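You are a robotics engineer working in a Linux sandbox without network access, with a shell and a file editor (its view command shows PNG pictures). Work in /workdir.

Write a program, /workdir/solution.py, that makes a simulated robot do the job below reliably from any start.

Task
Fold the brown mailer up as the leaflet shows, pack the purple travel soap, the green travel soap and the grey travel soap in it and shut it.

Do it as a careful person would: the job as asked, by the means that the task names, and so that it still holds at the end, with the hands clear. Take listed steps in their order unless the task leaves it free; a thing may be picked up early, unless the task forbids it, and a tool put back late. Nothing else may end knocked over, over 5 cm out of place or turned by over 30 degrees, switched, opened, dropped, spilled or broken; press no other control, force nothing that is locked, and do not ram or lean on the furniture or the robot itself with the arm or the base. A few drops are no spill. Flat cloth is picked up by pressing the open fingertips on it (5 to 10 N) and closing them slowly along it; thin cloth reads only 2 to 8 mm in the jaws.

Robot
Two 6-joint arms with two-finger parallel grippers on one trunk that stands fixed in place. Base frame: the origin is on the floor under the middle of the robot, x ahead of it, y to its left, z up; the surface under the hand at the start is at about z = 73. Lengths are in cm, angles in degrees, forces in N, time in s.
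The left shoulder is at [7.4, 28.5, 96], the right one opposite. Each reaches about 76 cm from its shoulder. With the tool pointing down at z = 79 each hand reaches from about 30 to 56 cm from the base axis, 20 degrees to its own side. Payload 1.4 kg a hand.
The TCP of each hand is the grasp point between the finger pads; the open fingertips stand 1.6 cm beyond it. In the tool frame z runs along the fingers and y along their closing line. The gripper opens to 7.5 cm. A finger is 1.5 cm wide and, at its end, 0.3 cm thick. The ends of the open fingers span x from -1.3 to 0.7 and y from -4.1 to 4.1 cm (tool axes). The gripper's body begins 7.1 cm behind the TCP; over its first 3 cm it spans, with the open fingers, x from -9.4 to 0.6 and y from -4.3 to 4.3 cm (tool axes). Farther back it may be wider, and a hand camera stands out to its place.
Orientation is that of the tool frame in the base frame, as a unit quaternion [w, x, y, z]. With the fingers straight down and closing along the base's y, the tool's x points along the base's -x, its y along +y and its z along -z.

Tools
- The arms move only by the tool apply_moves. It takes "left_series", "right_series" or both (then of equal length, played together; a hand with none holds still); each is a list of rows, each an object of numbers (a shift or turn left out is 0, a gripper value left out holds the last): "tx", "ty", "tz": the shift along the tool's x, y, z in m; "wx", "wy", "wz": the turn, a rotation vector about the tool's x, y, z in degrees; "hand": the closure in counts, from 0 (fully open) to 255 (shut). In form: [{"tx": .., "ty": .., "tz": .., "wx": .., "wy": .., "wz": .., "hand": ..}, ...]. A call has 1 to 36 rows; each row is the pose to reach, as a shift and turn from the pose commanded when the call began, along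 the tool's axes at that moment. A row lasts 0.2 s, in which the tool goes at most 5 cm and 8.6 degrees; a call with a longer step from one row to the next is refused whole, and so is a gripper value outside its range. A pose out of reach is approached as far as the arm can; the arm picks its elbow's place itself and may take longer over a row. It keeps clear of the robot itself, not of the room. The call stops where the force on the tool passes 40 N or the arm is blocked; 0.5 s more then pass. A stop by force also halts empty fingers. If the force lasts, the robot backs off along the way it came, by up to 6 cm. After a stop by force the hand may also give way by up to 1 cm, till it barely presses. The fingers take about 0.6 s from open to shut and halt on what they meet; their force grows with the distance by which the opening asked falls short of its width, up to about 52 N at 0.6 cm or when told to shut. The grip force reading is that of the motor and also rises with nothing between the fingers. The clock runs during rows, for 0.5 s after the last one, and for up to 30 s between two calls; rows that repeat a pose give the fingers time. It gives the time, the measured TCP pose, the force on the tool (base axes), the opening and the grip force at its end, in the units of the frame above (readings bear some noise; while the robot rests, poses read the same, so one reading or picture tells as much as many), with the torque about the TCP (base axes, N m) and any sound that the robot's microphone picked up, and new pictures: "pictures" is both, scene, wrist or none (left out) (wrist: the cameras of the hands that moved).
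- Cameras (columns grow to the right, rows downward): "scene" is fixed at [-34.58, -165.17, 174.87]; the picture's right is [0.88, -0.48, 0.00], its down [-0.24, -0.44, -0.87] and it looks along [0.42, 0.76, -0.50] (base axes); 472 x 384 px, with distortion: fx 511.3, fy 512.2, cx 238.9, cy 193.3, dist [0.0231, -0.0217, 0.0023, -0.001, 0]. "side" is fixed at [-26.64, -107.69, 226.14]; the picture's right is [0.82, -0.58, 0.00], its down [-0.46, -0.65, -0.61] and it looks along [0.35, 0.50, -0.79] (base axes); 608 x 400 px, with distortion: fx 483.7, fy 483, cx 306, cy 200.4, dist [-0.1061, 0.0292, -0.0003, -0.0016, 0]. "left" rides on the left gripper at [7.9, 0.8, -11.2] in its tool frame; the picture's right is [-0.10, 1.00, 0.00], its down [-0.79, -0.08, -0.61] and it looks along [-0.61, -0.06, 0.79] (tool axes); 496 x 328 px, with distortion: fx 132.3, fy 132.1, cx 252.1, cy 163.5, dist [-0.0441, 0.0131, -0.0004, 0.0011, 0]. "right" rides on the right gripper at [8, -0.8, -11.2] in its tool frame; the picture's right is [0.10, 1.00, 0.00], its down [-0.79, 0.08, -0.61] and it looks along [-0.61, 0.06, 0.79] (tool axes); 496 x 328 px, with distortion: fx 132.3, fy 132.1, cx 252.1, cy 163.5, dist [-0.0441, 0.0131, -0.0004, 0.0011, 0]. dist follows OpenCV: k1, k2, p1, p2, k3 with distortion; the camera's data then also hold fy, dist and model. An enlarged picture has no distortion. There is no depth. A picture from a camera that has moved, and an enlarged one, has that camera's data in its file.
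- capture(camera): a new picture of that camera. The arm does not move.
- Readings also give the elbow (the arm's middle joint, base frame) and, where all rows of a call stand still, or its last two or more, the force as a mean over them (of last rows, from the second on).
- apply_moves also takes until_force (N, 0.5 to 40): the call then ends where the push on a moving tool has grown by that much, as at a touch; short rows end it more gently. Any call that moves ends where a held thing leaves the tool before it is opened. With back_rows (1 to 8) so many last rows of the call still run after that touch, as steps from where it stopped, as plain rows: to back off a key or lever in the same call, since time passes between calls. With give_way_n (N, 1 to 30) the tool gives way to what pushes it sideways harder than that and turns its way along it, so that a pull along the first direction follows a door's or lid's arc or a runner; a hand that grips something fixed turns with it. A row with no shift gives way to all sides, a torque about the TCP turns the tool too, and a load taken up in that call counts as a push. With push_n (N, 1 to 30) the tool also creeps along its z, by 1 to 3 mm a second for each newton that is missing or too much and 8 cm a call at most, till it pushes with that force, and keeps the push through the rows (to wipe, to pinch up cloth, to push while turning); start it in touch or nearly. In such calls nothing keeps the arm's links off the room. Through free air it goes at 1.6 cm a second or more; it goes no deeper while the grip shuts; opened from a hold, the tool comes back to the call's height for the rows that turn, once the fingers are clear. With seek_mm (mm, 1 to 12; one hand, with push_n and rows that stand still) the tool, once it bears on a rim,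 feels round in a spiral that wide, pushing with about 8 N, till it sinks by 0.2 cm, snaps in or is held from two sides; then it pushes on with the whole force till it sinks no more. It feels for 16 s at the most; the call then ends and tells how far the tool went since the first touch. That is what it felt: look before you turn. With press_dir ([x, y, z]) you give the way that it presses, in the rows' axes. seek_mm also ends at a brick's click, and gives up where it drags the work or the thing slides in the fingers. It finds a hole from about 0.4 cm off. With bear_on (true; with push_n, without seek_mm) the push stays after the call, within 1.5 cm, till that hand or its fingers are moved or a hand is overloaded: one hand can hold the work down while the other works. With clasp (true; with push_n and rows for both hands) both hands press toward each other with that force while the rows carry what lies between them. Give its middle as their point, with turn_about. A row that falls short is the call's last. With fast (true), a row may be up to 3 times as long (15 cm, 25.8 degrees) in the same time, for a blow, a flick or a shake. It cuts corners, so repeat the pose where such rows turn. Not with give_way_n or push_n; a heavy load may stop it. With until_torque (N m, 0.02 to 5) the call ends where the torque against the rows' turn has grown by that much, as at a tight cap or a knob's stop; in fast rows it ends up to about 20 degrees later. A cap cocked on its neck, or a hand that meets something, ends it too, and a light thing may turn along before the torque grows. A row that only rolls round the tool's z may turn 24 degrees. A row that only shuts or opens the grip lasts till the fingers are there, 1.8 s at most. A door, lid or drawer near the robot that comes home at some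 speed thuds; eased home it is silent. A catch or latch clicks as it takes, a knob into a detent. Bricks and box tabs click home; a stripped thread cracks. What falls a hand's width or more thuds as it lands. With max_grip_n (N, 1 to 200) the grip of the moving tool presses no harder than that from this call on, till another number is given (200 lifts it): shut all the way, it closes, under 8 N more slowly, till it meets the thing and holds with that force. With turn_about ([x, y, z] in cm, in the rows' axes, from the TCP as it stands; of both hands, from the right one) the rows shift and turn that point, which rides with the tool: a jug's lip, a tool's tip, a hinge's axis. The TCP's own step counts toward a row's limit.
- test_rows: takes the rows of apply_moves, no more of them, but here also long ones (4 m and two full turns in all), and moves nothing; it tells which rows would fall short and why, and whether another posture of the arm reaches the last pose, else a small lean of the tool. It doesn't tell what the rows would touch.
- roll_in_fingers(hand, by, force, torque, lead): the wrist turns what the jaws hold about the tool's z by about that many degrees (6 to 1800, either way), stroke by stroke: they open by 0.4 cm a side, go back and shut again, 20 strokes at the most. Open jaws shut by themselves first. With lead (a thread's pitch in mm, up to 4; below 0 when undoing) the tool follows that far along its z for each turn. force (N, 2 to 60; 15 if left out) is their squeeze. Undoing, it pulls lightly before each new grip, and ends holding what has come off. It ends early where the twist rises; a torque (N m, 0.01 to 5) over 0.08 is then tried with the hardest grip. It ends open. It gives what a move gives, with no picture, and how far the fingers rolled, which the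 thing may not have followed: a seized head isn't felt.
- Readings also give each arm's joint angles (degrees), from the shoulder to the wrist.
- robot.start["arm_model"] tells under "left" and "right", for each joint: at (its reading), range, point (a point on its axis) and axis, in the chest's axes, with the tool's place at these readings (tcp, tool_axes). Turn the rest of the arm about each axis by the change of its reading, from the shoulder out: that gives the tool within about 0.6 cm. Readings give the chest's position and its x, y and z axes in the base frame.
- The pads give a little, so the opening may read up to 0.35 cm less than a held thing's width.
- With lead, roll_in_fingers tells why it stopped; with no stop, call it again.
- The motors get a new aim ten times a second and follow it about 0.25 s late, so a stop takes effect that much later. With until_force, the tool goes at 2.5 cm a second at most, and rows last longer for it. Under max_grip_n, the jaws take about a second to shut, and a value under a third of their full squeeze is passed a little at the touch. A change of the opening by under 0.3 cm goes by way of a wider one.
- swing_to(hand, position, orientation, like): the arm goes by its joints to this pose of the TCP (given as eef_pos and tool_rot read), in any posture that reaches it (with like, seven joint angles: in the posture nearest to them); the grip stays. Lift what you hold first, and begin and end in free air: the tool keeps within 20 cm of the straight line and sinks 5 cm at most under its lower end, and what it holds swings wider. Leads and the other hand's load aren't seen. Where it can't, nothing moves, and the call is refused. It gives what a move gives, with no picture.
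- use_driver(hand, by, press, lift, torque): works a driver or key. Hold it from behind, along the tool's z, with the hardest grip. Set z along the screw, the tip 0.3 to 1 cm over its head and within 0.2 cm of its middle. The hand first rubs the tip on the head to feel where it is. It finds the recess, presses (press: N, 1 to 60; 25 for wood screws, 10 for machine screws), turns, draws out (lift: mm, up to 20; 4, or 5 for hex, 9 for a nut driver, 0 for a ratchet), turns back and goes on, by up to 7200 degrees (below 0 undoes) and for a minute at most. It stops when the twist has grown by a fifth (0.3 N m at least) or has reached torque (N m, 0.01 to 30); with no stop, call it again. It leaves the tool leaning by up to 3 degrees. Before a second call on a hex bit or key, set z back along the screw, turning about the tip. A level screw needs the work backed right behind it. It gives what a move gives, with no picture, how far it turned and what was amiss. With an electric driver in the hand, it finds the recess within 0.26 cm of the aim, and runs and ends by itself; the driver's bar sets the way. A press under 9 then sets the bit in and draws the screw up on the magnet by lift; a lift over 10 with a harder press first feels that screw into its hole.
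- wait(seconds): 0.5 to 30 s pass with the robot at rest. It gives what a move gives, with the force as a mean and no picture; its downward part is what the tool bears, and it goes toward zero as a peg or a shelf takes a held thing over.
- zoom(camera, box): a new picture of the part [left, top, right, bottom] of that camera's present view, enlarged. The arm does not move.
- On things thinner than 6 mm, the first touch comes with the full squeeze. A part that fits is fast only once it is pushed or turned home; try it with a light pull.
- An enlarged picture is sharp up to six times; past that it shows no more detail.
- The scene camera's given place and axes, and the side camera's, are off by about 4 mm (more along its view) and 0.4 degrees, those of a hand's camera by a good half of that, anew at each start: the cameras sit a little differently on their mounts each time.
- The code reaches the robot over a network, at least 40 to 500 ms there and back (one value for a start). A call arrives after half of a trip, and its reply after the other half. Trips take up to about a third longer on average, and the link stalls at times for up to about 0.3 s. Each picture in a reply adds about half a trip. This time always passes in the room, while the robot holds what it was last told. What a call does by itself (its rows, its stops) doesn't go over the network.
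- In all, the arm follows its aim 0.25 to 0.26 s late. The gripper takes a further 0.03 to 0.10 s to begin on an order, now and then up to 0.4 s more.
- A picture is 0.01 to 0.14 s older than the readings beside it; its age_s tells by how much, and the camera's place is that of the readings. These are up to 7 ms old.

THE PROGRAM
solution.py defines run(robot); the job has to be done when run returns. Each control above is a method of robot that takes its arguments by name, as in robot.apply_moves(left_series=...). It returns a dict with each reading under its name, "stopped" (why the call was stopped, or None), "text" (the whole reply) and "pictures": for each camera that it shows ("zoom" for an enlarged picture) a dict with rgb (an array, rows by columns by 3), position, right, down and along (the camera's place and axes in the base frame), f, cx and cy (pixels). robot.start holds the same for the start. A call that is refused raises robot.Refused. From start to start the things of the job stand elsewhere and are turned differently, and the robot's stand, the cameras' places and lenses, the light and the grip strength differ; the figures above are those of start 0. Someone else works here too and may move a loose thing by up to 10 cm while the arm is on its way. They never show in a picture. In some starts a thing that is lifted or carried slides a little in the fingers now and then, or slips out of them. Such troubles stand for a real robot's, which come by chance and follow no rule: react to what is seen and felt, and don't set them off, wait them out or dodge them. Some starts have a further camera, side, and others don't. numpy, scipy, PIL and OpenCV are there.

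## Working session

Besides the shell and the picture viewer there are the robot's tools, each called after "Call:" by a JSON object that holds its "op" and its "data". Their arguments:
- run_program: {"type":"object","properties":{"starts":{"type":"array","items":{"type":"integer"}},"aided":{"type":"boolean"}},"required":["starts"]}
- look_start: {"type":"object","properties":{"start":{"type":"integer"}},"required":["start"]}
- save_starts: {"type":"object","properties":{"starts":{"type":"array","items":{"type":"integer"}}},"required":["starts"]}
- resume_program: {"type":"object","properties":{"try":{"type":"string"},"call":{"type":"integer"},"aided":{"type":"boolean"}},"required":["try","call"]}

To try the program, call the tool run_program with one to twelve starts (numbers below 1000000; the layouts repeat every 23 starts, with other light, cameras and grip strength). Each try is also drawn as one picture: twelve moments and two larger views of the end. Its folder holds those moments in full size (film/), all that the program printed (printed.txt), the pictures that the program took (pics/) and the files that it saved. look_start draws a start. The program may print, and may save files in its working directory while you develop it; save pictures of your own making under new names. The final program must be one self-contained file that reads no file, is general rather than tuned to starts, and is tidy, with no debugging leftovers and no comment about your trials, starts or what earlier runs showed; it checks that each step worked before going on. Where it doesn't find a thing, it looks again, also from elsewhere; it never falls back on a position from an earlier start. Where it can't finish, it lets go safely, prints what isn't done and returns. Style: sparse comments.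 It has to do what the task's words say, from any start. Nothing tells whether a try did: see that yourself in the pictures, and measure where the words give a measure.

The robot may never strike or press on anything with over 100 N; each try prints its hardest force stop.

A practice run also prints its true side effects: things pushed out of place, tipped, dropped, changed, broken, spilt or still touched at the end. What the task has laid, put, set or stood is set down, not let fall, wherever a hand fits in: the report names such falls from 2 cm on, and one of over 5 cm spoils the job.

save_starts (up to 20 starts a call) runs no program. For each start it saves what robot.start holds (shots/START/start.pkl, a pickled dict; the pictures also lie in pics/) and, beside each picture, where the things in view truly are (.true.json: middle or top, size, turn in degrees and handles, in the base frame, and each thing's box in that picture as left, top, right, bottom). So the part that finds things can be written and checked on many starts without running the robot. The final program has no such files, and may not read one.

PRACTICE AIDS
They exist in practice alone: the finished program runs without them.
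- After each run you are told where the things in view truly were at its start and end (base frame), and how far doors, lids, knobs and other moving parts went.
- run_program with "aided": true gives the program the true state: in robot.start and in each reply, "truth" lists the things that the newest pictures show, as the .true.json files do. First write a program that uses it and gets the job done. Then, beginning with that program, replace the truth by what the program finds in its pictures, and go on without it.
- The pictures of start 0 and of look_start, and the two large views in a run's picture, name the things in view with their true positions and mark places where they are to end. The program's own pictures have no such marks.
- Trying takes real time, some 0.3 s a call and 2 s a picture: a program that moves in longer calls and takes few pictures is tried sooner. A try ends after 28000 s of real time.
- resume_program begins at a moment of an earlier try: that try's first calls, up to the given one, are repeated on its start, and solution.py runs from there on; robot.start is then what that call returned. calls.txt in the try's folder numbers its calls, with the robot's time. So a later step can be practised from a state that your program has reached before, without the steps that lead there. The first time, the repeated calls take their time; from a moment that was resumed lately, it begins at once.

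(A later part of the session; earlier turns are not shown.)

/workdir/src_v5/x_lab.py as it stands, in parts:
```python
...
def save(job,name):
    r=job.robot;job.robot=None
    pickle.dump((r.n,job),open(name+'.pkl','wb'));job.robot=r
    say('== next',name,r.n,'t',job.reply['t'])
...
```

View /workdir/ends_v5.png

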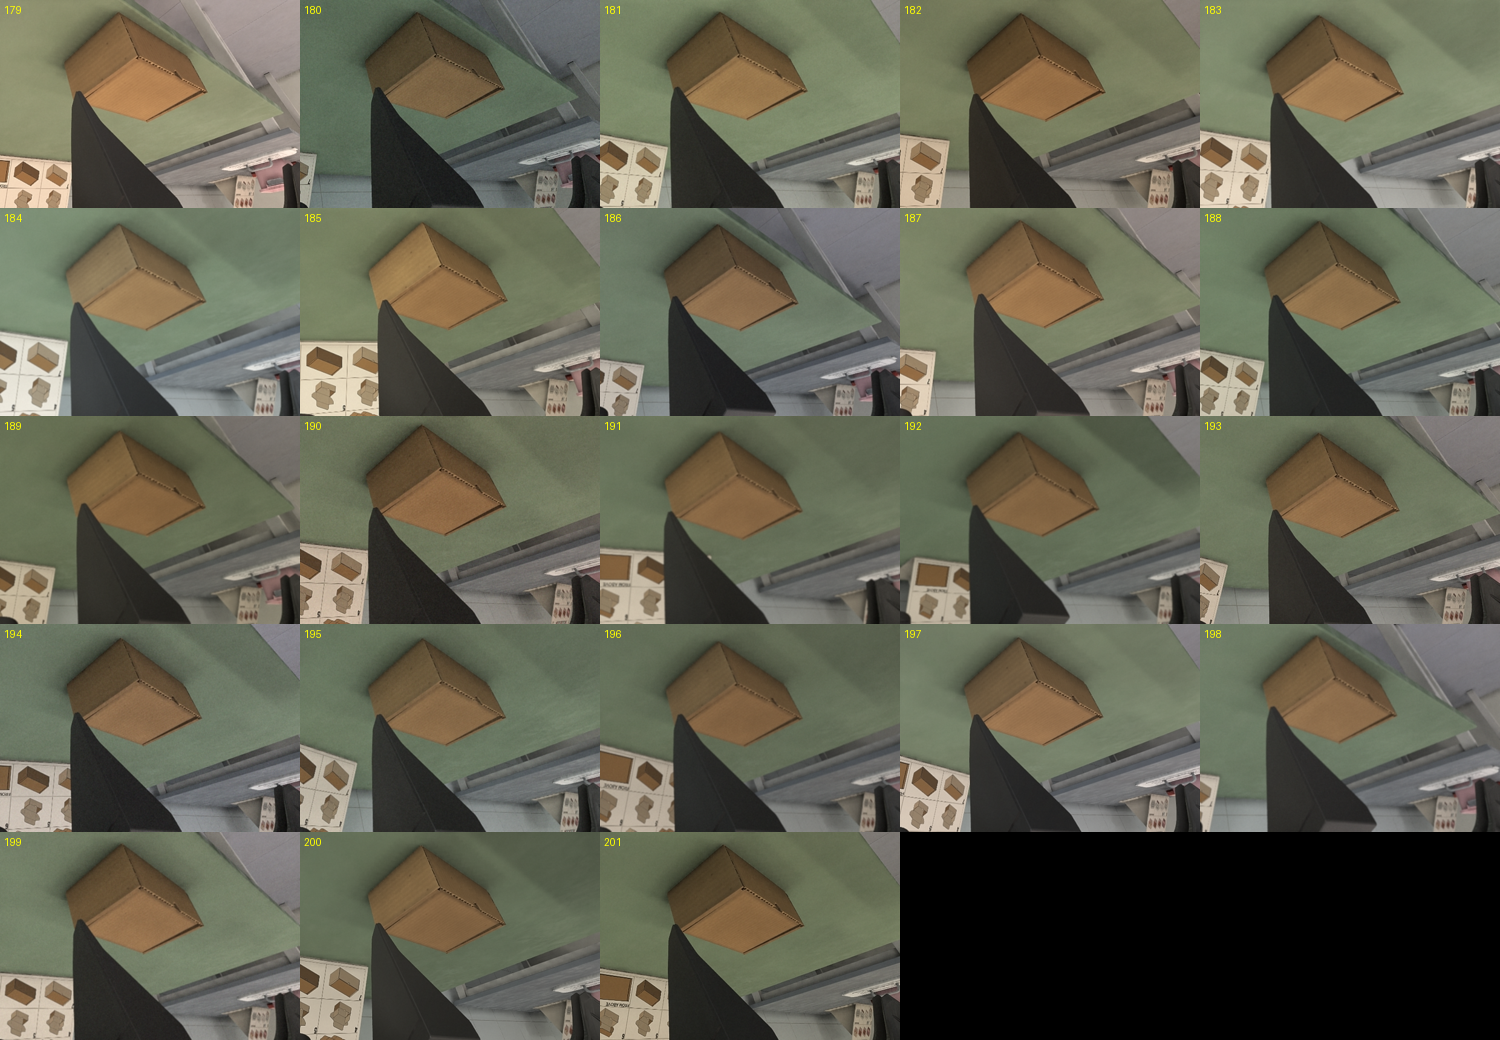

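```bash
cd /workdir && head -c 900 runs/138_start201/calls.txt; echo; echo ...; cat runs/13[78]_start*/calls.txt | sed -E 's/[-0-9.]+/N/g' | cut -c1-110 | sort | uniq -c | sort -rn | head -20; for d in runs/13[78]_start*; do echo -n "${d: -3}:$(grep -c capture $d/calls.txt)/$(grep -c swing_to $d/calls.txt) "; done
```

```text
1 1.9 s apply_moves
2 5.7 s apply_moves
3 5.8 s capture
4 5.9 s capture
5 6.0 s capture
6 6.1 s capture
7 10.3 s apply_moves
8 14.3 s apply_moves
9 14.3 s capture
10 14.5 s capture
11 19.4 s apply_moves
12 22.6 s apply_moves
13 22.7 s zoom
14 25.9 s apply_moves
15 29.3 s apply_moves
16 30.5 s apply_moves
17 33.1 s apply_moves
18 33.2 s zoom
19 34.7 s apply_moves
20 39.5 s apply_moves
21 39.6 s zoom
22 42.8 s apply_moves
23 48.6 s apply_moves
24 49.8 s apply_moves
25 52.4 s apply_moves
26 52.5 s zoom
27 56.8 s apply_moves
28 61.5 s apply_moves
29 61.5 s zoom
30 61.6 s zoom
31 61.8 s zoom
32 66.3 s apply_moves
33 70.3 s apply_moves
34 71.5 s apply_moves
35 74.5 s apply_moves
36 74.6 s zoom
37 74.7 s zoom
38 74.8 s zoom
39 77.8 s apply_moves
40 81.4 s apply_moves
41 81.5 s capture
42 81.6 s capture
43 86.1 s apply_moves
44 87.1 s apply_moves
45 91.8 s apply_moves
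46 92.9 s apply_moves
47 93
...
   8451 N N s apply_moves
   2924 N N s zoom
    453 N N s wait
    196 N N s capture
     32 N N s swing_to
179:8/0 180:8/2 181:9/6 182:8/0 183:8/2 184:9/2 185:8/0 186:12/2 187:8/0 188:8/0 189:12/0 190:8/4 191:8/8 192:8/0 193:8/0 194:8/0 195:8/2 196:8/2 197:10/2 198:8/0 199:8/0 200:8/0 201:8/0 
```

```bash
cd /workdir && for s in 181 184 186 189 197; do d=runs/137_start$s; [ -d $d ] || d=runs/138_start$s; echo "$s: $(grep capture $d/calls.txt | awk '{printf "%s@%s ", $1, $2}')"; ls $d/pics | grep -v zoom | grep png | tr '\n' ' '; echo; done; for d in runs/13[78]_start*; do n=$(grep -c swing_to $d/calls.txt); [ $n -gt 0 ] && echo "${d: -3} swing: $(grep swing_to $d/calls.txt | awk '{printf "%s@%s ", $1, $2}')"; done
```

```text
181: 3@6.1 4@6.2 5@6.4 6@6.6 9@14.8 10@15.0 56@109.9 57@110.0 398@715.4 
000_left.png 000_right.png 000_scene.png 000_side.png 004_left.png 005_right.png 006_scene.png 007_side.png 011_left.png 012_right.png 072_left.png 073_right.png 446_right.png 
184: 3@5.2 4@5.3 5@5.4 6@5.5 9@13.7 10@13.8 53@102.2 54@102.3 373@629.0 
000_left.png 000_right.png 000_scene.png 000_side.png 004_left.png 005_right.png 006_scene.png 007_side.png 011_left.png 012_right.png 067_left.png 068_right.png 418_left.png 
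186: 3@6.5 4@6.7 5@7.0 6@7.3 9@15.8 10@16.1 72@138.0 73@138.3 403@750.4 404@750.7 405@750.9 406@751.2 
000_left.png 000_right.png 000_scene.png 000_side.png 004_left.png 005_right.png 006_scene.png 007_side.png 011_left.png 012_right.png 090_left.png 091_right.png 450_scene.png 451_right.png 452_left.png 453_side.png 
189: 3@6.0 4@6.3 5@6.6 6@7.0 9@15.7 10@16.0 56@116.5 57@116.8 378@729.6 379@729.9 380@730.2 381@730.5 
000_left.png 000_right.png 000_scene.png 000_side.png 004_left.png 005_right.png 006_scene.png 007_side.png 011_left.png 012_right.png 072_left.png 073_right.png 425_scene.png 426_right.png 427_left.png 428_side.png 
197: 3@6.0 4@6.5 5@6.9 6@7.3 9@16.1 10@16.6 13@30.9 14@31.3 64@135.2 65@135.6 
000_left.png 000_right.png 000_scene.png 000_side.png 004_left.png 005_right.png 006_scene.png 007_side.png 011_left.png 012_right.png 017_left.png 018_right.png 082_left.png 083_right.png 
180 swing: 463@795.9 468@802.5 
181 swing: 212@404.4 217@409.7 399@716.4 412@740.1 459@818.3 464@825.9 
183 swing: 425@884.2 430@893.0 
184 swing: 374@629.8 399@677.6 
186 swing: 485@901.3 490@909.4 
190 swing: 419@811.1 424@818.8 443@853.0 448@860.6 
191 swing: 276@524.7 281@530.7 473@886.0 487@907.9 497@929.4 502@938.0 521@972.9 535@994.8 
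195 swing: 251@481.1 256@486.4 
196 swing: 293@525.9 341@602.5 
197 swing: 445@888.0 450@896.7 
```

```bash
cd /workdir && python3 - <<'E'
from PIL import Image, ImageDraw
fs = ['runs/137_start181/pics/446_right.png', 'runs/137_start184/pics/418_left.png', 'runs/137_start186/pics/453_side.png', 'runs/137_start189/pics/428_side.png']
sheet = Image.new('RGB', (1400, 920))
for i, f in enumerate(fs):
    im = Image.open(f).convert('RGB').resize((700, 460))
    ImageDraw.Draw(im).text((4, 4), f, fill='yellow')
    sheet.paste(im, (i % 2 * 700, i // 2 * 460))
sheet.save('slips_v5.png')
E
sed -n 388,404p runs/137_start181/calls.txt | tr '\n' ';'; echo; sed -n 363,378p runs/137_start184/calls.txt | tr '\n' ';'
```

```text
388 698.2 s apply_moves;389 702.9 s apply_moves;390 704.1 s apply_moves;391 704.2 s zoom;392 706.0 s apply_moves;393 708.6 s apply_moves;394 709.7 s apply_moves;395 713.0 s apply_moves;396 714.1 s apply_moves;397 715.3 s apply_moves;398 715.4 s capture;399 716.4 s swing_to;400 718.4 s apply_moves;401 718.5 s zoom;402 720.4 s apply_moves;403 723.0 s apply_moves;404 724.0 s apply_moves;
363 609.2 s zoom;364 616.1 s apply_moves;365 617.2 s apply_moves;366 617.3 s zoom;367 619.1 s apply_moves;368 621.3 s apply_moves;369 622.3 s apply_moves;370 626.9 s apply_moves;371 627.7 s apply_moves;372 628.9 s apply_moves;373 629.0 s capture;374 629.8 s swing_to;375 631.4 s apply_moves;376 631.5 s zoom;377 633.3 s apply_moves;378 635.5 s apply_moves;
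```

View /workdir/slips_v5.png

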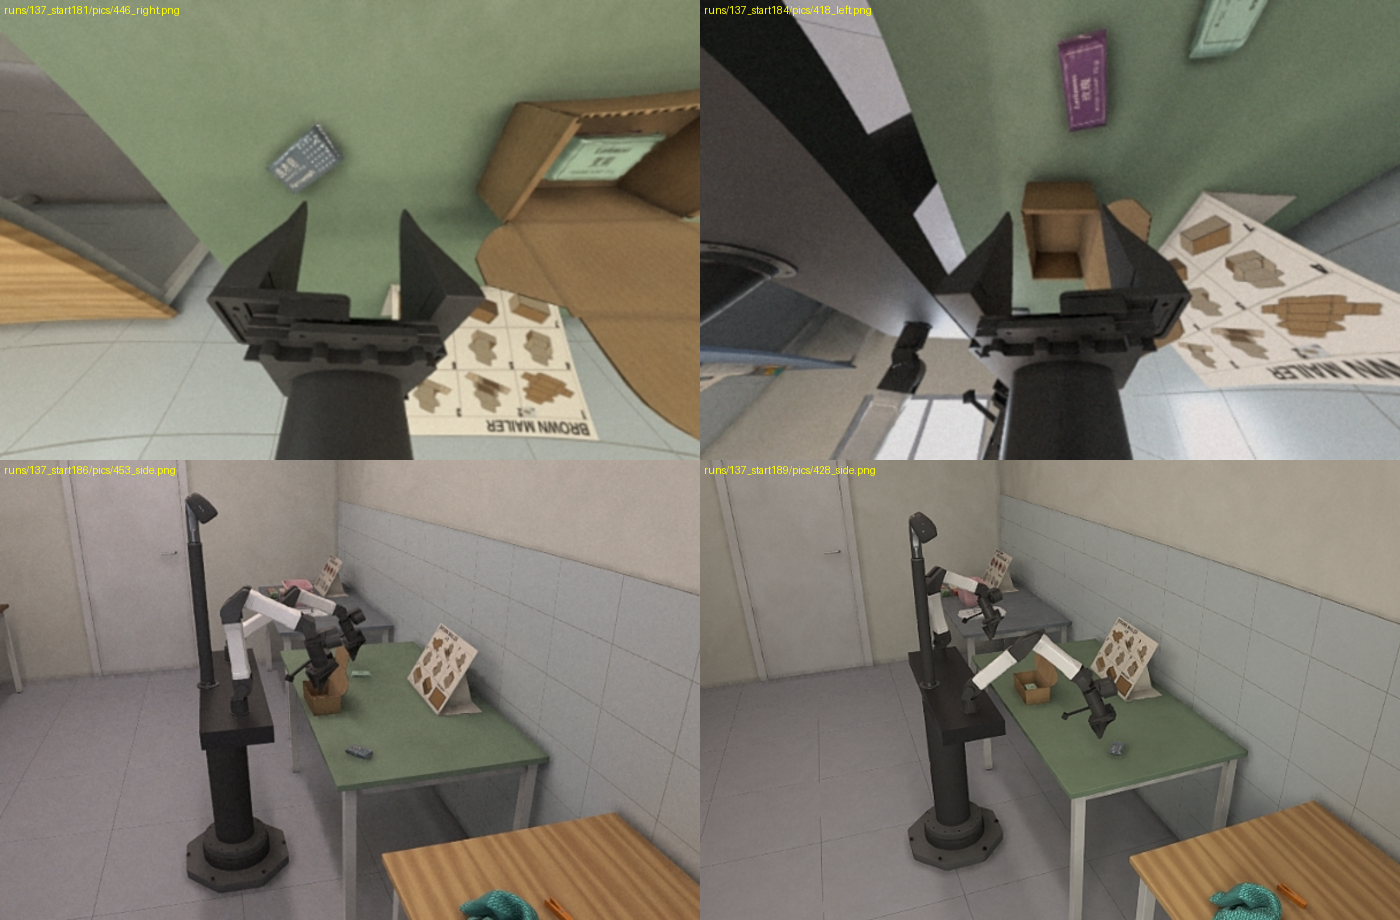

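Call:
{"op": "run_program", "data": {"starts": [202,203,204,205,206,207,208,209,210,211,212,213]}}

```text
start 202: the program ran to its end; ended at 1024 s after 559 calls; force stops 0; side effects: none; picture: runs/139_start202/film.png
truly, at the start (base frame, cm): brown mailer middle [50.0, 2.0, 73.1], turned 107.0 degrees; travel soap middle [45.3, 42.8, 73.9], turned 87.0 degrees; brown mailer inside top [49.6, 1.9, 73.3], turned 107.0 degrees; travel soap middle [60.7, 40.2, 73.9], turned -22.0 degrees; travel soap middle [53.9, -37.6, 73.9], turned 40.0 degrees; brown mailer tuck flap middle [24.7, -5.8, 73.1], turned to -0.0 degrees (shut 90.0, open 0.0); brown mailer lid middle [32.9, -3.3, 73.1], turned to -0.0 degrees (shut 90.0, open 0.0); brown mailer left lid wing middle [36.4, -14.7, 73.1], turned to 0.0 degrees (shut 90.0, open 0.0); brown mailer right lid wing middle [29.4, 8.1, 73.1], turned to 0.0 degrees (shut 90.0, open 0.0); brown mailer back wall middle [41.4, -0.7, 73.1], turned to -0.0 degrees (shut 90.0, open 0.0); brown mailer right inner wall middle [43.6, 22.9, 73.1], turned to 0.0 degrees (shut 90.0, open 0.0); brown mailer right back ear middle [37.9, 11.2, 73.1], turned to 0.0 degrees (shut 90.0, open 0.0); brown mailer right wall top middle [44.7, 19.2, 73.1], turned to 0.0 degrees (shut 90.0, open 0.0); brown mailer left back ear middle [45.2, -12.5, 73.1], turned to 0.0 degrees (shut 90.0, open 0.0); brown mailer right outer wall middle [45.9, 15.4, 73.1], turned to -0.0 degrees (shut 90.0, open 0.0); brown mailer right front ear middle [54.9, 16.4, 73.1], turned to -0.0 degrees (shut 90.0, open 0.0)
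truly, at the end (base frame, cm): brown mailer middle [39.3, 0.9, 73.1], turned -90.0 degrees; travel soap middle [39.3, 0.7, 74.2], turned -90.0 degrees; brown mailer inside top [39.7, 0.9, 73.3], turned -90.0 degrees; travel soap middle [39.3, 0.6, 76.0], turned -90.0 degrees; travel soap middle [39.7, 1.4, 77.8], turned 89.0 degrees; brown mailer left wall top middle [39.2, 10.9, 80.4], turned to 90.5 degrees (shut 90.0, open 0.0); brown mailer right wall top middle [39.3, -9.1, 80.4], turned to 92.8 degrees (shut 90.0, open 0.0); brown mailer left front ear middle [36.2, 10.9, 76.7], turned to 89.5 degrees (shut 90.0, open 0.0); brown mailer right front ear middle [36.3, -9.1, 76.7], turned to 89.5 degrees (shut 90.0, open 0.0); brown mailer right outer wall middle [39.3, -9.5, 76.8], turned to 89.6 degrees (shut 90.0, open 0.0); brown mailer left outer wall middle [39.2, 11.2, 76.8], turned to 89.6 degrees (shut 90.0, open 0.0); brown mailer right inner wall middle [39.3, -8.7, 76.8], turned to 86.6 degrees (shut 90.0, open 0.0); brown mailer left lid wing middle [39.4, 10.1, 77.5], turned to 89.2 degrees (shut 90.0, open 0.0); brown mailer left inner wall middle [39.2, 10.5, 76.9], turned to 88.9 degrees (shut 90.0, open 0.0); brown mailer right lid wing middle [39.5, -8.1, 77.5], turned to 93.7 degrees (shut 90.0, open 0.0); brown mailer right back ear middle [42.3, -9.1, 76.6], turned to 89.5 degrees (shut 90.0, open 0.0)
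truly, parts that move: brown mailer tuck flap turns from 90 (shut) to 0 (open) degrees: -0 at the start, -4.5 to 126.2 on the way, 88.1 at the end; brown mailer lid turns from 90 (shut) to 0 (open) degrees: -0 at the start, -21.4 to 91.6 on the way, 91.6 at the end; brown mailer left lid wing turns from 90 (shut) to 0 (open) degrees: 0 at the start, -1.6 to 167.4 on the way, 89.2 at the end; brown mailer right lid wing turns from 90 (shut) to 0 (open) degrees: 0 at the start, 0 to 171.5 on the way, 93.7 at the end; brown mailer back wall turns from 90 (shut) to 0 (open) degrees: -0 at the start, -0.5 to 139.2 on the way, 91 at the end; brown mailer right inner wall turns from 90 (shut) to 0 (open) degrees: 0 at the start, -0.1 to 107.3 on the way, 86.6 at the end; brown mailer right back ear turns from 90 (shut) to 0 (open) degrees: 0 at the start, -8.4 to 147.3 on the way, 89.5 at the end; brown mailer right wall top turns from 90 (shut) to 0 (open) degrees: 0 at the start, 0 to 99.3 on the way, 92.8 at the end
The mailer is folded, packed and shut.

start 203: the program ran to its end; ended at 1087 s after 540 calls; force stops 0; side effects: none; picture: runs/139_start203/film.png
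truly, at the start (base frame, cm): brown mailer middle [51.5, -10.0, 73.1], turned 60.0 degrees; travel soap middle [43.5, 33.2, 73.9], turned 54.0 degrees; brown mailer inside top [51.2, -9.8, 73.3], turned 60.0 degrees; travel soap middle [70.5, 32.4, 73.9], turned 46.0 degrees; travel soap middle [44.1, -59.2, 73.9], turned -77.0 degrees; brown mailer left back ear middle [37.6, -16.4, 73.1], turned to 0.0 degrees (shut 90.0, open 0.0); brown mailer left lid wing middle [30.1, -11.5, 73.1], turned to 0.0 degrees (shut 90.0, open 0.0); brown mailer left wall top middle [42.6, -25.6, 73.1], turned to 0.0 degrees (shut 90.0, open 0.0); brown mailer left outer wall middle [44.6, -22.2, 73.1], turned to -0.0 degrees (shut 90.0, open 0.0); brown mailer left inner wall middle [40.7, -29.0, 73.1], turned to 0.0 degrees (shut 90.0, open 0.0); brown mailer tuck flap middle [28.5, 3.1, 73.1], turned to -0.0 degrees (shut 90.0, open 0.0); brown mailer back wall middle [43.6, -5.5, 73.1], turned to -0.0 degrees (shut 90.0, open 0.0); brown mailer lid middle [35.9, -1.1, 73.1], turned to -0.0 degrees (shut 90.0, open 0.0); brown mailer left front ear middle [53.1, -25.2, 73.1], turned to -0.0 degrees (shut 90.0, open 0.0); brown mailer right lid wing middle [41.8, 9.2, 73.1], turned to 0.0 degrees (shut 90.0, open 0.0); brown mailer front wall middle [59.3, -14.5, 73.1], turned to -0.0 degrees (shut 90.0, open 0.0)
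truly, at the end (base frame, cm): brown mailer middle [41.1, 0.5, 73.1], turned -92.0 degrees; travel soap middle [41.6, 0.5, 74.2], turned -91.0 degrees; brown mailer inside top [41.5, 0.5, 73.3], turned -92.0 degrees; travel soap middle [41.5, 0.1, 76.0], turned -92.0 degrees; travel soap middle [41.1, 0.5, 77.8], turned 88.0 degrees; brown mailer left wall top middle [41.5, 10.5, 80.4], turned to 90.7 degrees (shut 90.0, open 0.0); brown mailer left front ear middle [38.4, 10.6, 76.7], turned to 89.5 degrees (shut 90.0, open 0.0); brown mailer left outer wall middle [41.5, 10.8, 76.8], turned to 89.6 degrees (shut 90.0, open 0.0); brown mailer right wall top middle [40.7, -9.5, 80.4], turned to 92.1 degrees (shut 90.0, open 0.0); brown mailer left lid wing middle [41.7, 9.7, 77.5], turned to 89.2 degrees (shut 90.0, open 0.0); brown mailer left inner wall middle [41.4, 10.1, 76.9], turned to 88.7 degrees (shut 90.0, open 0.0); brown mailer left back ear middle [44.4, 10.4, 76.6], turned to 89.5 degrees (shut 90.0, open 0.0); brown mailer right front ear middle [37.7, -9.4, 76.7], turned to 89.5 degrees (shut 90.0, open 0.0); brown mailer right outer wall middle [40.7, -9.9, 76.8], turned to 89.6 degrees (shut 90.0, open 0.0); brown mailer right inner wall middle [40.7, -9.1, 76.8], turned to 87.3 degrees (shut 90.0, open 0.0); brown mailer right lid wing middle [41.0, -8.7, 77.5], turned to 90.3 degrees (shut 90.0, open 0.0)
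truly, parts that move: brown mailer left back ear turns from 90 (shut) to 0 (open) degrees: 0 at the start, -4.5 to 155.7 on the way, 89.5 at the end; brown mailer left lid wing turns from 90 (shut) to 0 (open) degrees: 0 at the start, -1.3 to 171 on the way, 89.2 at the end; brown mailer left wall top turns from 90 (shut) to 0 (open) degrees: 0 at the start, 0 to 92.4 on the way, 90.7 at the end; brown mailer left outer wall turns from 90 (shut) to 0 (open) degrees: -0 at the start, -0.3 to 90.3 on the way, 89.6 at the end; brown mailer left inner wall turns from 90 (shut) to 0 (open) degrees: 0 at the start, -0.1 to 116.3 on the way, 88.7 at the end; brown mailer tuck flap turns from 90 (shut) to 0 (open) degrees: -0 at the start, -4.5 to 127.7 on the way, 87.9 at the end; brown mailer back wall turns from 90 (shut) to 0 (open) degrees: -0 at the start, -0.6 to 137.1 on the way, 90.8 at the end; brown mailer lid turns from 90 (shut) to 0 (open) degrees: -0 at the start, -18.8 to 91.8 on the way, 91.7 at the end
The mailer is folded, packed and shut.

start 204: the program ran to its end; ended at 1441 s after 647 calls; force stops 0; side effects: none; picture: runs/139_start204/film.png
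truly, at the start (base frame, cm): brown mailer middle [37.2, 8.3, 73.1], turned -112.0 degrees; travel soap middle [33.3, 41.9, 73.9], turned -38.0 degrees; brown mailer inside top [37.5, 8.2, 73.3], turned -112.0 degrees; travel soap middle [54.0, 49.4, 73.9], turned 132.0 degrees; travel soap middle [40.3, -29.1, 73.9], turned 109.0 degrees; brown mailer left front ear middle [33.6, 23.2, 73.1], turned to -0.0 degrees (shut 90.0, open 0.0); brown mailer left outer wall middle [42.5, 21.3, 73.1], turned to -0.0 degrees (shut 90.0, open 0.0); brown mailer left wall top middle [44.0, 25.0, 73.1], turned to 0.0 degrees (shut 90.0, open 0.0); brown mailer left inner wall middle [45.5, 28.6, 73.1], turned to 0.0 degrees (shut 90.0, open 0.0); brown mailer front wall middle [28.8, 11.7, 73.1], turned to -0.0 degrees (shut 90.0, open 0.0); brown mailer left back ear middle [50.1, 16.4, 73.1], turned to 0.0 degrees (shut 90.0, open 0.0); brown mailer back wall middle [45.5, 4.9, 73.1], turned to -0.0 degrees (shut 90.0, open 0.0); brown mailer right front ear middle [24.2, 0.2, 73.1], turned to -0.0 degrees (shut 90.0, open 0.0); brown mailer left lid wing middle [58.2, 12.5, 73.1], turned to 0.0 degrees (shut 90.0, open 0.0); brown mailer right inner wall middle [28.8, -11.9, 73.1], turned to 0.0 degrees (shut 90.0, open 0.0); brown mailer right outer wall middle [31.8, -4.6, 73.1], turned to -0.0 degrees (shut 90.0, open 0.0)
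truly, at the end (base frame, cm): brown mailer middle [40.9, 1.6, 73.1], turned -91.0 degrees; travel soap middle [41.3, 1.5, 74.2], turned -90.0 degrees; brown mailer inside top [41.3, 1.5, 73.3], turned -91.0 degrees; travel soap middle [41.3, 1.2, 76.0], turned 89.0 degrees; travel soap middle [41.3, 1.5, 77.8], turned -91.0 degrees; brown mailer left wall top middle [41.0, 11.6, 80.5], turned to 89.0 degrees (shut 90.0, open 0.0); brown mailer right wall top middle [40.8, -8.5, 80.4], turned to 92.6 degrees (shut 90.0, open 0.0); brown mailer left front ear middle [38.0, 11.6, 76.7], turned to 89.5 degrees (shut 90.0, open 0.0); brown mailer left outer wall middle [41.0, 11.9, 76.8], turned to 89.6 degrees (shut 90.0, open 0.0); brown mailer right front ear middle [37.8, -8.4, 76.7], turned to 89.5 degrees (shut 90.0, open 0.0); brown mailer left lid wing middle [41.2, 10.7, 77.7], turned to 90.8 degrees (shut 90.0, open 0.0); brown mailer left inner wall middle [41.0, 11.2, 76.9], turned to 90.4 degrees (shut 90.0, open 0.0); brown mailer right outer wall middle [40.8, -8.8, 76.8], turned to 89.6 degrees (shut 90.0, open 0.0); brown mailer right inner wall middle [40.8, -8.1, 76.8], turned to 86.9 degrees (shut 90.0, open 0.0); brown mailer right lid wing middle [41.0, -7.5, 77.7], turned to 92.4 degrees (shut 90.0, open 0.0); brown mailer left back ear middle [44.0, 11.5, 76.6], turned to 89.5 degrees (shut 90.0, open 0.0)
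truly, parts that move: brown mailer left front ear turns from 90 (shut) to 0 (open) degrees: -0 at the start, -11 to 159.4 on the way, 89.5 at the end; brown mailer left outer wall turns from 90 (shut) to 0 (open) degrees: -0 at the start, -0 to 90.3 on the way, 89.6 at the end; brown mailer left wall top turns from 90 (shut) to 0 (open) degrees: 0 at the start, -0.1 to 91.1 on the way, 89 at the end; brown mailer left inner wall turns from 90 (shut) to 0 (open) degrees: 0 at the start, 0 to 115 on the way, 90.4 at the end; brown mailer front wall turns from 90 (shut) to 0 (open) degrees: -0 at the start, -0 to 140.5 on the way, 89.2 at the end; brown mailer left back ear turns from 90 (shut) to 0 (open) degrees: 0 at the start, -2.2 to 145.5 on the way, 89.5 at the end; brown mailer back wall turns from 90 (shut) to 0 (open) degrees: -0 at the start, -0.6 to 135.6 on the way, 90.5 at the end; brown mailer right front ear turns from 90 (shut) to 0 (open) degrees: -0 at the start, -11 to 144.1 on the way, 89.5 at the end
ears right: the fold "ear_bR" springs back too far
ears right: the fold "ear_bR" springs back too far
ears right: the fold "ear_bR" springs back too far
The mailer is folded, packed and shut.

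start 205: the program ran to its end; ended at 1055 s after 606 calls; force stops 1, the hardest at 40 N; side effects: none; picture: runs/139_start205/film.png
truly, at the start (base frame, cm): brown mailer middle [51.0, -18.3, 73.1], turned 60.0 degrees; travel soap middle [30.8, 16.0, 73.9], turned 2.0 degrees; brown mailer inside top [50.7, -18.1, 73.3], turned 60.0 degrees; travel soap middle [43.7, 22.2, 73.9], turned 20.0 degrees; travel soap middle [32.6, -41.5, 73.9], turned 131.0 degrees; brown mailer right lid wing middle [41.4, 0.8, 73.1], turned to 0.0 degrees (shut 90.0, open 0.0); brown mailer tuck flap middle [28.0, -5.3, 73.1], turned to -0.0 degrees (shut 90.0, open 0.0); brown mailer lid middle [35.4, -9.5, 73.1], turned to -0.0 degrees (shut 90.0, open 0.0); brown mailer left lid wing middle [29.6, -19.9, 73.1], turned to 0.0 degrees (shut 90.0, open 0.0); brown mailer left back ear middle [37.2, -24.7, 73.1], turned to 0.0 degrees (shut 90.0, open 0.0); brown mailer right back ear middle [49.4, -3.2, 73.1], turned to 0.0 degrees (shut 90.0, open 0.0); brown mailer left outer wall middle [44.1, -30.5, 73.1], turned to -0.0 degrees (shut 90.0, open 0.0); brown mailer left wall top middle [42.2, -34.0, 73.1], turned to 0.0 degrees (shut 90.0, open 0.0); brown mailer back wall middle [43.2, -13.9, 73.1], turned to -0.0 degrees (shut 90.0, open 0.0); brown mailer left inner wall middle [40.2, -37.4, 73.1], turned to 0.0 degrees (shut 90.0, open 0.0); brown mailer right outer wall middle [58.0, -6.2, 73.1], turned to -0.0 degrees (shut 90.0, open 0.0)
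truly, at the end (base frame, cm): brown mailer middle [39.7, 0.5, 73.1], turned -91.0 degrees; travel soap middle [39.4, 0.0, 76.0], turned -91.0 degrees; brown mailer inside top [40.1, 0.5, 73.3], turned -91.0 degrees; travel soap middle [39.3, -0.1, 74.2], turned -91.0 degrees; travel soap middle [40.3, 1.1, 77.8], turned -91.0 degrees; brown mailer left wall top middle [40.0, 10.5, 80.5], turned to 88.7 degrees (shut 90.0, open 0.0); brown mailer right wall top middle [39.5, -9.5, 80.5], turned to 89.5 degrees (shut 90.0, open 0.0); brown mailer left front ear middle [36.9, 10.6, 76.7], turned to 89.5 degrees (shut 90.0, open 0.0); brown mailer left outer wall middle [40.0, 10.9, 76.8], turned to 89.6 degrees (shut 90.0, open 0.0); brown mailer left lid wing middle [40.2, 9.7, 77.5], turned to 89.2 degrees (shut 90.0, open 0.0); brown mailer left inner wall middle [39.9, 10.2, 76.9], turned to 90.7 degrees (shut 90.0, open 0.0); brown mailer right front ear middle [36.5, -9.4, 76.7], turned to 89.5 degrees (shut 90.0, open 0.0); brown mailer right outer wall middle [39.5, -9.8, 76.8], turned to 89.6 degrees (shut 90.0, open 0.0); brown mailer left back ear middle [42.9, 10.5, 76.6], turned to 89.5 degrees (shut 90.0, open 0.0); brown mailer right inner wall middle [39.5, -9.1, 76.9], turned to 89.9 degrees (shut 90.0, open 0.0); brown mailer right lid wing middle [39.7, -8.6, 77.5], turned to 92.1 degrees (shut 90.0, open 0.0)
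truly, parts that move: brown mailer right lid wing turns from 90 (shut) to 0 (open) degrees: 0 at the start, 0 to 168 on the way, 92.1 at the end; brown mailer tuck flap turns from 90 (shut) to 0 (open) degrees: -0 at the start, -5.5 to 129.8 on the way, 88.1 at the end; brown mailer lid turns from 90 (shut) to 0 (open) degrees: -0 at the start, -20.3 to 91.6 on the way, 91.5 at the end; brown mailer left lid wing turns from 90 (shut) to 0 (open) degrees: 0 at the start, -3.2 to 172 on the way, 89.2 at the end; brown mailer left back ear turns from 90 (shut) to 0 (open) degrees: 0 at the start, -8.4 to 145.7 on the way, 89.5 at the end; brown mailer right back ear turns from 90 (shut) to 0 (open) degrees: 0 at the start, -8.4 to 151.9 on the way, 89.5 at the end; brown mailer left outer wall turns from 90 (shut) to 0 (open) degrees: -0 at the start, -0 to 90.3 on the way, 89.6 at the end; brown mailer left wall top turns from 90 (shut) to 0 (open) degrees: 0 at the start, 0 to 90.5 on the way, 88.7 at the end
The mailer is folded, packed and shut.

start 206: the program ran to its end; ended at 1022 s after 509 calls; force stops 0; side effects: none; picture: runs/139_start206/film.png
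truly, at the start (base frame, cm): brown mailer middle [34.9, -7.8, 73.1], turned -154.0 degrees; travel soap middle [32.5, 23.6, 73.9], turned -159.0 degrees; brown mailer inside top [35.1, -8.2, 73.3], turned -154.0 degrees; travel soap middle [54.9, 36.5, 73.9], turned 106.0 degrees; travel soap middle [29.1, -41.1, 73.9], turned 120.0 degrees; brown mailer right back ear middle [27.8, -21.3, 73.1], turned to 0.0 degrees (shut 90.0, open 0.0); brown mailer right outer wall middle [22.4, -14.0, 73.1], turned to -0.0 degrees (shut 90.0, open 0.0); brown mailer back wall middle [38.9, -15.9, 73.1], turned to -0.0 degrees (shut 90.0, open 0.0); brown mailer right wall top middle [18.8, -15.7, 73.1], turned to -0.0 degrees (shut 90.0, open 0.0); brown mailer front wall middle [31.0, 0.3, 73.1], turned to -0.0 degrees (shut 90.0, open 0.0); brown mailer left front ear middle [42.1, 5.7, 73.1], turned to -0.0 degrees (shut 90.0, open 0.0); brown mailer right lid wing middle [32.2, -29.1, 73.1], turned to 0.0 degrees (shut 90.0, open 0.0); brown mailer right front ear middle [19.9, -5.3, 73.1], turned to -0.0 degrees (shut 90.0, open 0.0); brown mailer right inner wall middle [15.3, -17.5, 73.1], turned to -0.0 degrees (shut 90.0, open 0.0); brown mailer lid middle [42.9, -23.9, 73.1], turned to -0.0 degrees (shut 90.0, open 0.0); brown mailer left back ear middle [50.0, -10.3, 73.1], turned to 0.0 degrees (shut 90.0, open 0.0)
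truly, at the end (base frame, cm): travel soap middle [41.2, -0.1, 76.0], turned 89.0 degrees; travel soap middle [40.5, 0.1, 77.8], turned -92.0 degrees; brown mailer left wall top middle [41.2, 10.4, 80.4], turned to 91.0 degrees (shut 90.0, open 0.0); brown mailer right wall top middle [40.0, -9.6, 80.4], turned to 92.0 degrees (shut 90.0, open 0.0); brown mailer left outer wall middle [41.2, 10.8, 76.8], turned to 89.6 degrees (shut 90.0, open 0.0); brown mailer left lid wing middle [41.3, 9.6, 77.5], turned to 89.2 degrees (shut 90.0, open 0.0); brown mailer left inner wall middle [41.1, 10.1, 76.8], turned to 88.5 degrees (shut 90.0, open 0.0); brown mailer right outer wall middle [40.0, -9.9, 76.8], turned to 89.6 degrees (shut 90.0, open 0.0); brown mailer right inner wall middle [40.0, -9.2, 76.8], turned to 87.5 degrees (shut 90.0, open 0.0); brown mailer right lid wing middle [40.3, -8.6, 77.5], turned to 92.4 degrees (shut 90.0, open 0.0); brown mailer lid middle [40.6, 0.4, 80.2], turned to 91.5 degrees (shut 90.0, open 0.0); brown mailer front wall middle [35.1, 0.8, 76.8], turned to 89.2 degrees (shut 90.0, open 0.0); brown mailer tuck flap middle [35.4, 0.7, 76.7], turned to 88.1 degrees (shut 90.0, open 0.0); brown mailer back wall middle [45.9, 0.1, 76.8], turned to 91.0 degrees (shut 90.0, open 0.0)
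truly, parts that move: brown mailer right back ear turns from 90 (shut) to 0 (open) degrees: 0 at the start, -11.5 to 141.3 on the way, 89.5 at the end; brown mailer right outer wall turns from 90 (shut) to 0 (open) degrees: -0 at the start, -0 to 90.3 on the way, 89.6 at the end; brown mailer back wall turns from 90 (shut) to 0 (open) degrees: -0 at the start, -0.5 to 140.7 on the way, 91 at the end; brown mailer right wall top turns from 90 (shut) to 0 (open) degrees: -0 at the start, -0.1 to 99.2 on the way, 92 at the end; brown mailer front wall turns from 90 (shut) to 0 (open) degrees: -0 at the start, -0.1 to 146.4 on the way, 89.2 at the end; brown mailer left front ear turns from 90 (shut) to 0 (open) degrees: -0 at the start, -27.2 to 161.2 on the way, 89.5 at the end; brown mailer right lid wing turns from 90 (shut) to 0 (open) degrees: 0 at the start, 0 to 170.6 on the way, 92.4 at the end; brown mailer right front ear turns from 90 (shut) to 0 (open) degrees: -0 at the start, -27.2 to 156.7 on the way, 89.5 at the end
The mailer is folded, packed and shut.

start 207: the program ran to its end; ended at 991 s after 549 calls; force stops 0; side effects: none; picture: runs/139_start207/film.png
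truly, at the start (base frame, cm): brown mailer middle [37.0, -14.1, 73.1], turned -120.0 degrees; travel soap middle [26.4, 22.5, 73.9], turned 124.0 degrees; brown mailer inside top [37.3, -14.3, 73.3], turned -120.0 degrees; travel soap middle [52.2, 17.6, 73.9], turned -81.0 degrees; travel soap middle [30.6, -50.7, 73.9], turned 1.0 degrees; brown mailer left front ear middle [35.5, 1.1, 73.1], turned to -0.0 degrees (shut 90.0, open 0.0); brown mailer left outer wall middle [44.0, -2.0, 73.1], turned to -0.0 degrees (shut 90.0, open 0.0); brown mailer left wall top middle [46.0, 1.5, 73.1], turned to 0.0 degrees (shut 90.0, open 0.0); brown mailer left inner wall middle [48.0, 4.9, 73.1], turned to 0.0 degrees (shut 90.0, open 0.0); brown mailer right outer wall middle [29.9, -26.1, 73.1], turned to -0.0 degrees (shut 90.0, open 0.0); brown mailer front wall middle [29.2, -9.5, 73.1], turned to -0.0 degrees (shut 90.0, open 0.0); brown mailer right back ear middle [38.4, -29.2, 73.1], turned to 0.0 degrees (shut 90.0, open 0.0); brown mailer right wall top middle [27.9, -29.6, 73.1], turned to 0.0 degrees (shut 90.0, open 0.0); brown mailer right front ear middle [23.0, -20.3, 73.1], turned to -0.0 degrees (shut 90.0, open 0.0); brown mailer back wall middle [44.8, -18.6, 73.1], turned to -0.0 degrees (shut 90.0, open 0.0); brown mailer right inner wall middle [25.9, -33.0, 73.1], turned to 0.0 degrees (shut 90.0, open 0.0)
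truly, at the end (base frame, cm): brown mailer middle [38.4, 0.4, 73.1], turned -90.0 degrees; travel soap middle [38.4, 0.0, 74.2], turned 89.0 degrees; brown mailer inside top [38.8, 0.4, 73.3], turned -90.0 degrees; travel soap middle [38.7, 0.2, 76.0], turned -91.0 degrees; travel soap middle [38.5, 0.5, 77.8], turned 88.0 degrees; brown mailer left wall top middle [38.4, 10.4, 80.5], turned to 88.7 degrees (shut 90.0, open 0.0); brown mailer right wall top middle [38.3, -9.6, 80.5], turned to 89.3 degrees (shut 90.0, open 0.0); brown mailer left front ear middle [35.3, 10.4, 76.7], turned to 89.5 degrees (shut 90.0, open 0.0); brown mailer right front ear middle [35.3, -9.6, 76.7], turned to 89.5 degrees (shut 90.0, open 0.0); brown mailer left outer wall middle [38.4, 10.8, 76.8], turned to 89.6 degrees (shut 90.0, open 0.0); brown mailer right outer wall middle [38.3, -9.9, 76.8], turned to 89.6 degrees (shut 90.0, open 0.0); brown mailer left inner wall middle [38.4, 10.1, 76.9], turned to 90.8 degrees (shut 90.0, open 0.0); brown mailer left lid wing middle [38.6, 9.7, 77.5], turned to 89.2 degrees (shut 90.0, open 0.0); brown mailer right inner wall middle [38.3, -9.2, 76.9], turned to 90.2 degrees (shut 90.0, open 0.0); brown mailer right lid wing middle [38.6, -8.8, 77.5], turned to 90.3 degrees (shut 90.0, open 0.0); brown mailer left back ear middle [41.3, 10.4, 76.6], turned to 89.5 degrees (shut 90.0, open 0.0)
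truly, parts that move: brown mailer left front ear turns from 90 (shut) to 0 (open) degrees: -0 at the start, -16.8 to 159.5 on the way, 89.5 at the end; brown mailer left outer wall turns from 90 (shut) to 0 (open) degrees: -0 at the start, -0 to 90.4 on the way, 89.6 at the end; brown mailer left wall top turns from 90 (shut) to 0 (open) degrees: 0 at the start, -0.2 to 90.2 on the way, 88.7 at the end; brown mailer left inner wall turns from 90 (shut) to 0 (open) degrees: 0 at the start, -0.5 to 111.2 on the way, 90.8 at the end; brown mailer right outer wall turns from 90 (shut) to 0 (open) degrees: -0 at the start, -0 to 90.3 on the way, 89.6 at the end; brown mailer front wall turns from 90 (shut) to 0 (open) degrees: -0 at the start, -0 to 142.7 on the way, 89.2 at the end; brown mailer right back ear turns from 90 (shut) to 0 (open) degrees: 0 at the start, -10.9 to 130.9 on the way, 89.5 at the end; brown mailer right wall top turns from 90 (shut) to 0 (open) degrees: 0 at the start, -0.1 to 91.4 on the way, 89.3 at the end
The mailer is folded, packed and shut.

start 208: the program ran to its end; ended at 898 s after 489 calls; force stops 0; side effects: none; picture: runs/139_start208/film.png
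truly, at the start (base frame, cm): brown mailer middle [44.7, -7.1, 73.1], turned -124.0 degrees; travel soap middle [38.0, 18.4, 73.9], turned 53.0 degrees; brown mailer inside top [45.0, -7.4, 73.3], turned -124.0 degrees; travel soap middle [36.5, 32.5, 73.9], turned -165.0 degrees; travel soap middle [32.0, -52.4, 73.9], turned 110.0 degrees; brown mailer right front ear middle [30.4, -12.5, 73.1], turned to -0.0 degrees (shut 90.0, open 0.0); brown mailer right wall top middle [34.7, -22.1, 73.1], turned to 0.0 degrees (shut 90.0, open 0.0); brown mailer right inner wall middle [32.5, -25.3, 73.1], turned to 0.0 degrees (shut 90.0, open 0.0); brown mailer right outer wall middle [36.9, -18.8, 73.1], turned to -0.0 degrees (shut 90.0, open 0.0); brown mailer front wall middle [37.2, -2.1, 73.1], turned to -0.0 degrees (shut 90.0, open 0.0); brown mailer right back ear middle [45.2, -22.4, 73.1], turned to 0.0 degrees (shut 90.0, open 0.0); brown mailer left front ear middle [44.2, 8.1, 73.1], turned to -0.0 degrees (shut 90.0, open 0.0); brown mailer back wall middle [52.2, -12.2, 73.1], turned to -0.0 degrees (shut 90.0, open 0.0); brown mailer right lid wing middle [52.9, -27.0, 73.1], turned to 0.0 degrees (shut 90.0, open 0.0); brown mailer left outer wall middle [52.5, 4.5, 73.1], turned to -0.0 degrees (shut 90.0, open 0.0); brown mailer left wall top middle [54.7, 7.8, 73.1], turned to 0.0 degrees (shut 90.0, open 0.0)
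truly, at the end (base frame, cm): brown mailer middle [39.4, 0.9, 73.1], turned -92.0 degrees; travel soap middle [39.8, 0.9, 76.0], turned -92.0 degrees; brown mailer inside top [39.8, 0.9, 73.3], turned -92.0 degrees; travel soap middle [39.7, 0.5, 74.2], turned 88.0 degrees; travel soap middle [40.2, 0.7, 77.8], turned -92.0 degrees; brown mailer left wall top middle [39.7, 10.9, 80.4], turned to 90.8 degrees (shut 90.0, open 0.0); brown mailer right wall top middle [39.1, -9.1, 80.4], turned to 92.6 degrees (shut 90.0, open 0.0); brown mailer left front ear middle [36.6, 11.0, 76.7], turned to 89.5 degrees (shut 90.0, open 0.0); brown mailer left outer wall middle [39.7, 11.3, 76.8], turned to 89.6 degrees (shut 90.0, open 0.0); brown mailer right front ear middle [36.0, -9.0, 76.7], turned to 89.5 degrees (shut 90.0, open 0.0); brown mailer right outer wall middle [39.1, -9.4, 76.8], turned to 89.6 degrees (shut 90.0, open 0.0); brown mailer left lid wing middle [39.9, 10.1, 77.5], turned to 89.2 degrees (shut 90.0, open 0.0); brown mailer left inner wall middle [39.7, 10.5, 76.8], turned to 88.6 degrees (shut 90.0, open 0.0); brown mailer right inner wall middle [39.1, -8.7, 76.8], turned to 86.9 degrees (shut 90.0, open 0.0); brown mailer right lid wing middle [39.4, -8.2, 77.5], turned to 90.8 degrees (shut 90.0, open 0.0); brown mailer left back ear middle [42.6, 10.8, 76.6], turned to 89.5 degrees (shut 90.0, open 0.0)
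truly, parts that move: brown mailer right front ear turns from 90 (shut) to 0 (open) degrees: -0 at the start, -21.5 to 152.1 on the way, 89.5 at the end; brown mailer right wall top turns from 90 (shut) to 0 (open) degrees: 0 at the start, 0 to 99.4 on the way, 92.6 at the end; brown mailer right inner wall turns from 90 (shut) to 0 (open) degrees: 0 at the start, 0 to 104.1 on the way, 86.9 at the end; brown mailer right outer wall turns from 90 (shut) to 0 (open) degrees: -0 at the start, -0 to 90.3 on the way, 89.6 at the end; brown mailer front wall turns from 90 (shut) to 0 (open) degrees: -0 at the start, -0 to 144.4 on the way, 89.2 at the end; brown mailer right back ear turns from 90 (shut) to 0 (open) degrees: 0 at the start, -14.6 to 148.4 on the way, 89.5 at the end; brown mailer left front ear turns from 90 (shut) to 0 (open) degrees: -0 at the start, -21.5 to 161.5 on the way, 89.5 at the end; brown mailer back wall turns from 90 (shut) to 0 (open) degrees: -0 at the start, -0.5 to 142.2 on the way, 90.9 at the end
The mailer is folded, packed and shut.

start 209: the program ran to its end; ended at 999 s after 548 calls; force stops 0; side effects: none; picture: runs/139_start209/film.png
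truly, at the start (base frame, cm): brown mailer middle [44.7, -3.4, 73.1], turned -68.0 degrees; travel soap middle [43.9, 37.7, 73.9], turned 100.0 degrees; brown mailer inside top [45.0, -3.3, 73.3], turned -68.0 degrees; travel soap middle [62.9, 32.3, 73.9], turned -14.0 degrees; travel soap middle [44.5, -38.7, 73.9], turned -51.0 degrees; brown mailer left inner wall middle [36.6, 16.9, 73.1], turned to 0.0 degrees (shut 90.0, open 0.0); brown mailer left wall top middle [38.0, 13.3, 73.1], turned to 0.0 degrees (shut 90.0, open 0.0); brown mailer left front ear middle [31.8, 4.8, 73.1], turned to -0.0 degrees (shut 90.0, open 0.0); brown mailer left outer wall middle [39.5, 9.6, 73.1], turned to -0.0 degrees (shut 90.0, open 0.0); brown mailer front wall middle [36.3, -6.7, 73.1], turned to -0.0 degrees (shut 90.0, open 0.0); brown mailer right front ear middle [41.0, -18.2, 73.1], turned to -0.0 degrees (shut 90.0, open 0.0); brown mailer left back ear middle [48.4, 11.4, 73.1], turned to 0.0 degrees (shut 90.0, open 0.0); brown mailer right outer wall middle [49.8, -16.4, 73.1], turned to -0.0 degrees (shut 90.0, open 0.0); brown mailer left lid wing middle [56.9, 14.3, 73.1], turned to 0.0 degrees (shut 90.0, open 0.0); brown mailer back wall middle [53.1, -0.1, 73.1], turned to -0.0 degrees (shut 90.0, open 0.0); brown mailer right wall top middle [51.3, -20.1, 73.1], turned to 0.0 degrees (shut 90.0, open 0.0)
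truly, at the end (base frame, cm): brown mailer middle [39.8, 0.8, 73.1], turned -90.0 degrees; travel soap middle [40.2, 0.9, 74.2], turned -90.0 degrees; brown mailer inside top [40.2, 0.8, 73.3], turned -90.0 degrees; travel soap middle [40.1, 0.3, 76.0], turned -90.0 degrees; travel soap middle [40.4, 0.6, 77.8], turned 89.0 degrees; brown mailer left wall top middle [39.9, 10.8, 80.5], turned to 90.1 degrees (shut 90.0, open 0.0); brown mailer right wall top middle [39.8, -9.2, 80.4], turned to 92.3 degrees (shut 90.0, open 0.0); brown mailer left front ear middle [36.8, 10.8, 76.7], turned to 89.5 degrees (shut 90.0, open 0.0); brown mailer left outer wall middle [39.9, 11.2, 76.8], turned to 89.6 degrees (shut 90.0, open 0.0); brown mailer right front ear middle [36.8, -9.2, 76.7], turned to 89.5 degrees (shut 90.0, open 0.0); brown mailer left lid wing middle [40.1, 10.1, 77.5], turned to 89.2 degrees (shut 90.0, open 0.0); brown mailer left inner wall middle [39.9, 10.5, 76.9], turned to 89.3 degrees (shut 90.0, open 0.0); brown mailer right outer wall middle [39.8, -9.5, 76.8], turned to 89.6 degrees (shut 90.0, open 0.0); brown mailer right inner wall middle [39.8, -8.8, 76.8], turned to 87.1 degrees (shut 90.0, open 0.0); brown mailer left back ear middle [42.8, 10.8, 76.6], turned to 89.5 degrees (shut 90.0, open 0.0); brown mailer right lid wing middle [40.1, -8.4, 77.5], turned to 90.1 degrees (shut 90.0, open 0.0)
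truly, parts that move: brown mailer left inner wall turns from 90 (shut) to 0 (open) degrees: 0 at the start, -0.1 to 112.8 on the way, 89.3 at the end; brown mailer left wall top turns from 90 (shut) to 0 (open) degrees: 0 at the start, 0 to 91.8 on the way, 90.1 at the end; brown mailer left front ear turns from 90 (shut) to 0 (open) degrees: -0 at the start, -14.2 to 156.6 on the way, 89.5 at the end; brown mailer left outer wall turns from 90 (shut) to 0 (open) degrees: -0 at the start, -0 to 90.3 on the way, 89.6 at the end; brown mailer front wall turns from 90 (shut) to 0 (open) degrees: -0 at the start, -0 to 142 on the way, 89.2 at the end; brown mailer right front ear turns from 90 (shut) to 0 (open) degrees: -0 at the start, -14.2 to 155.9 on the way, 89.5 at the end; brown mailer left back ear turns from 90 (shut) to 0 (open) degrees: 0 at the start, -6.3 to 143 on the way, 89.5 at the end; brown mailer right outer wall turns from 90 (shut) to 0 (open) degrees: -0 at the start, -0 to 90.3 on the way, 89.6 at the end
The mailer is folded, packed and shut.

start 210: the program ran to its end; ended at 962 s after 495 calls; force stops 0; side effects: none; picture: runs/139_start210/film.png
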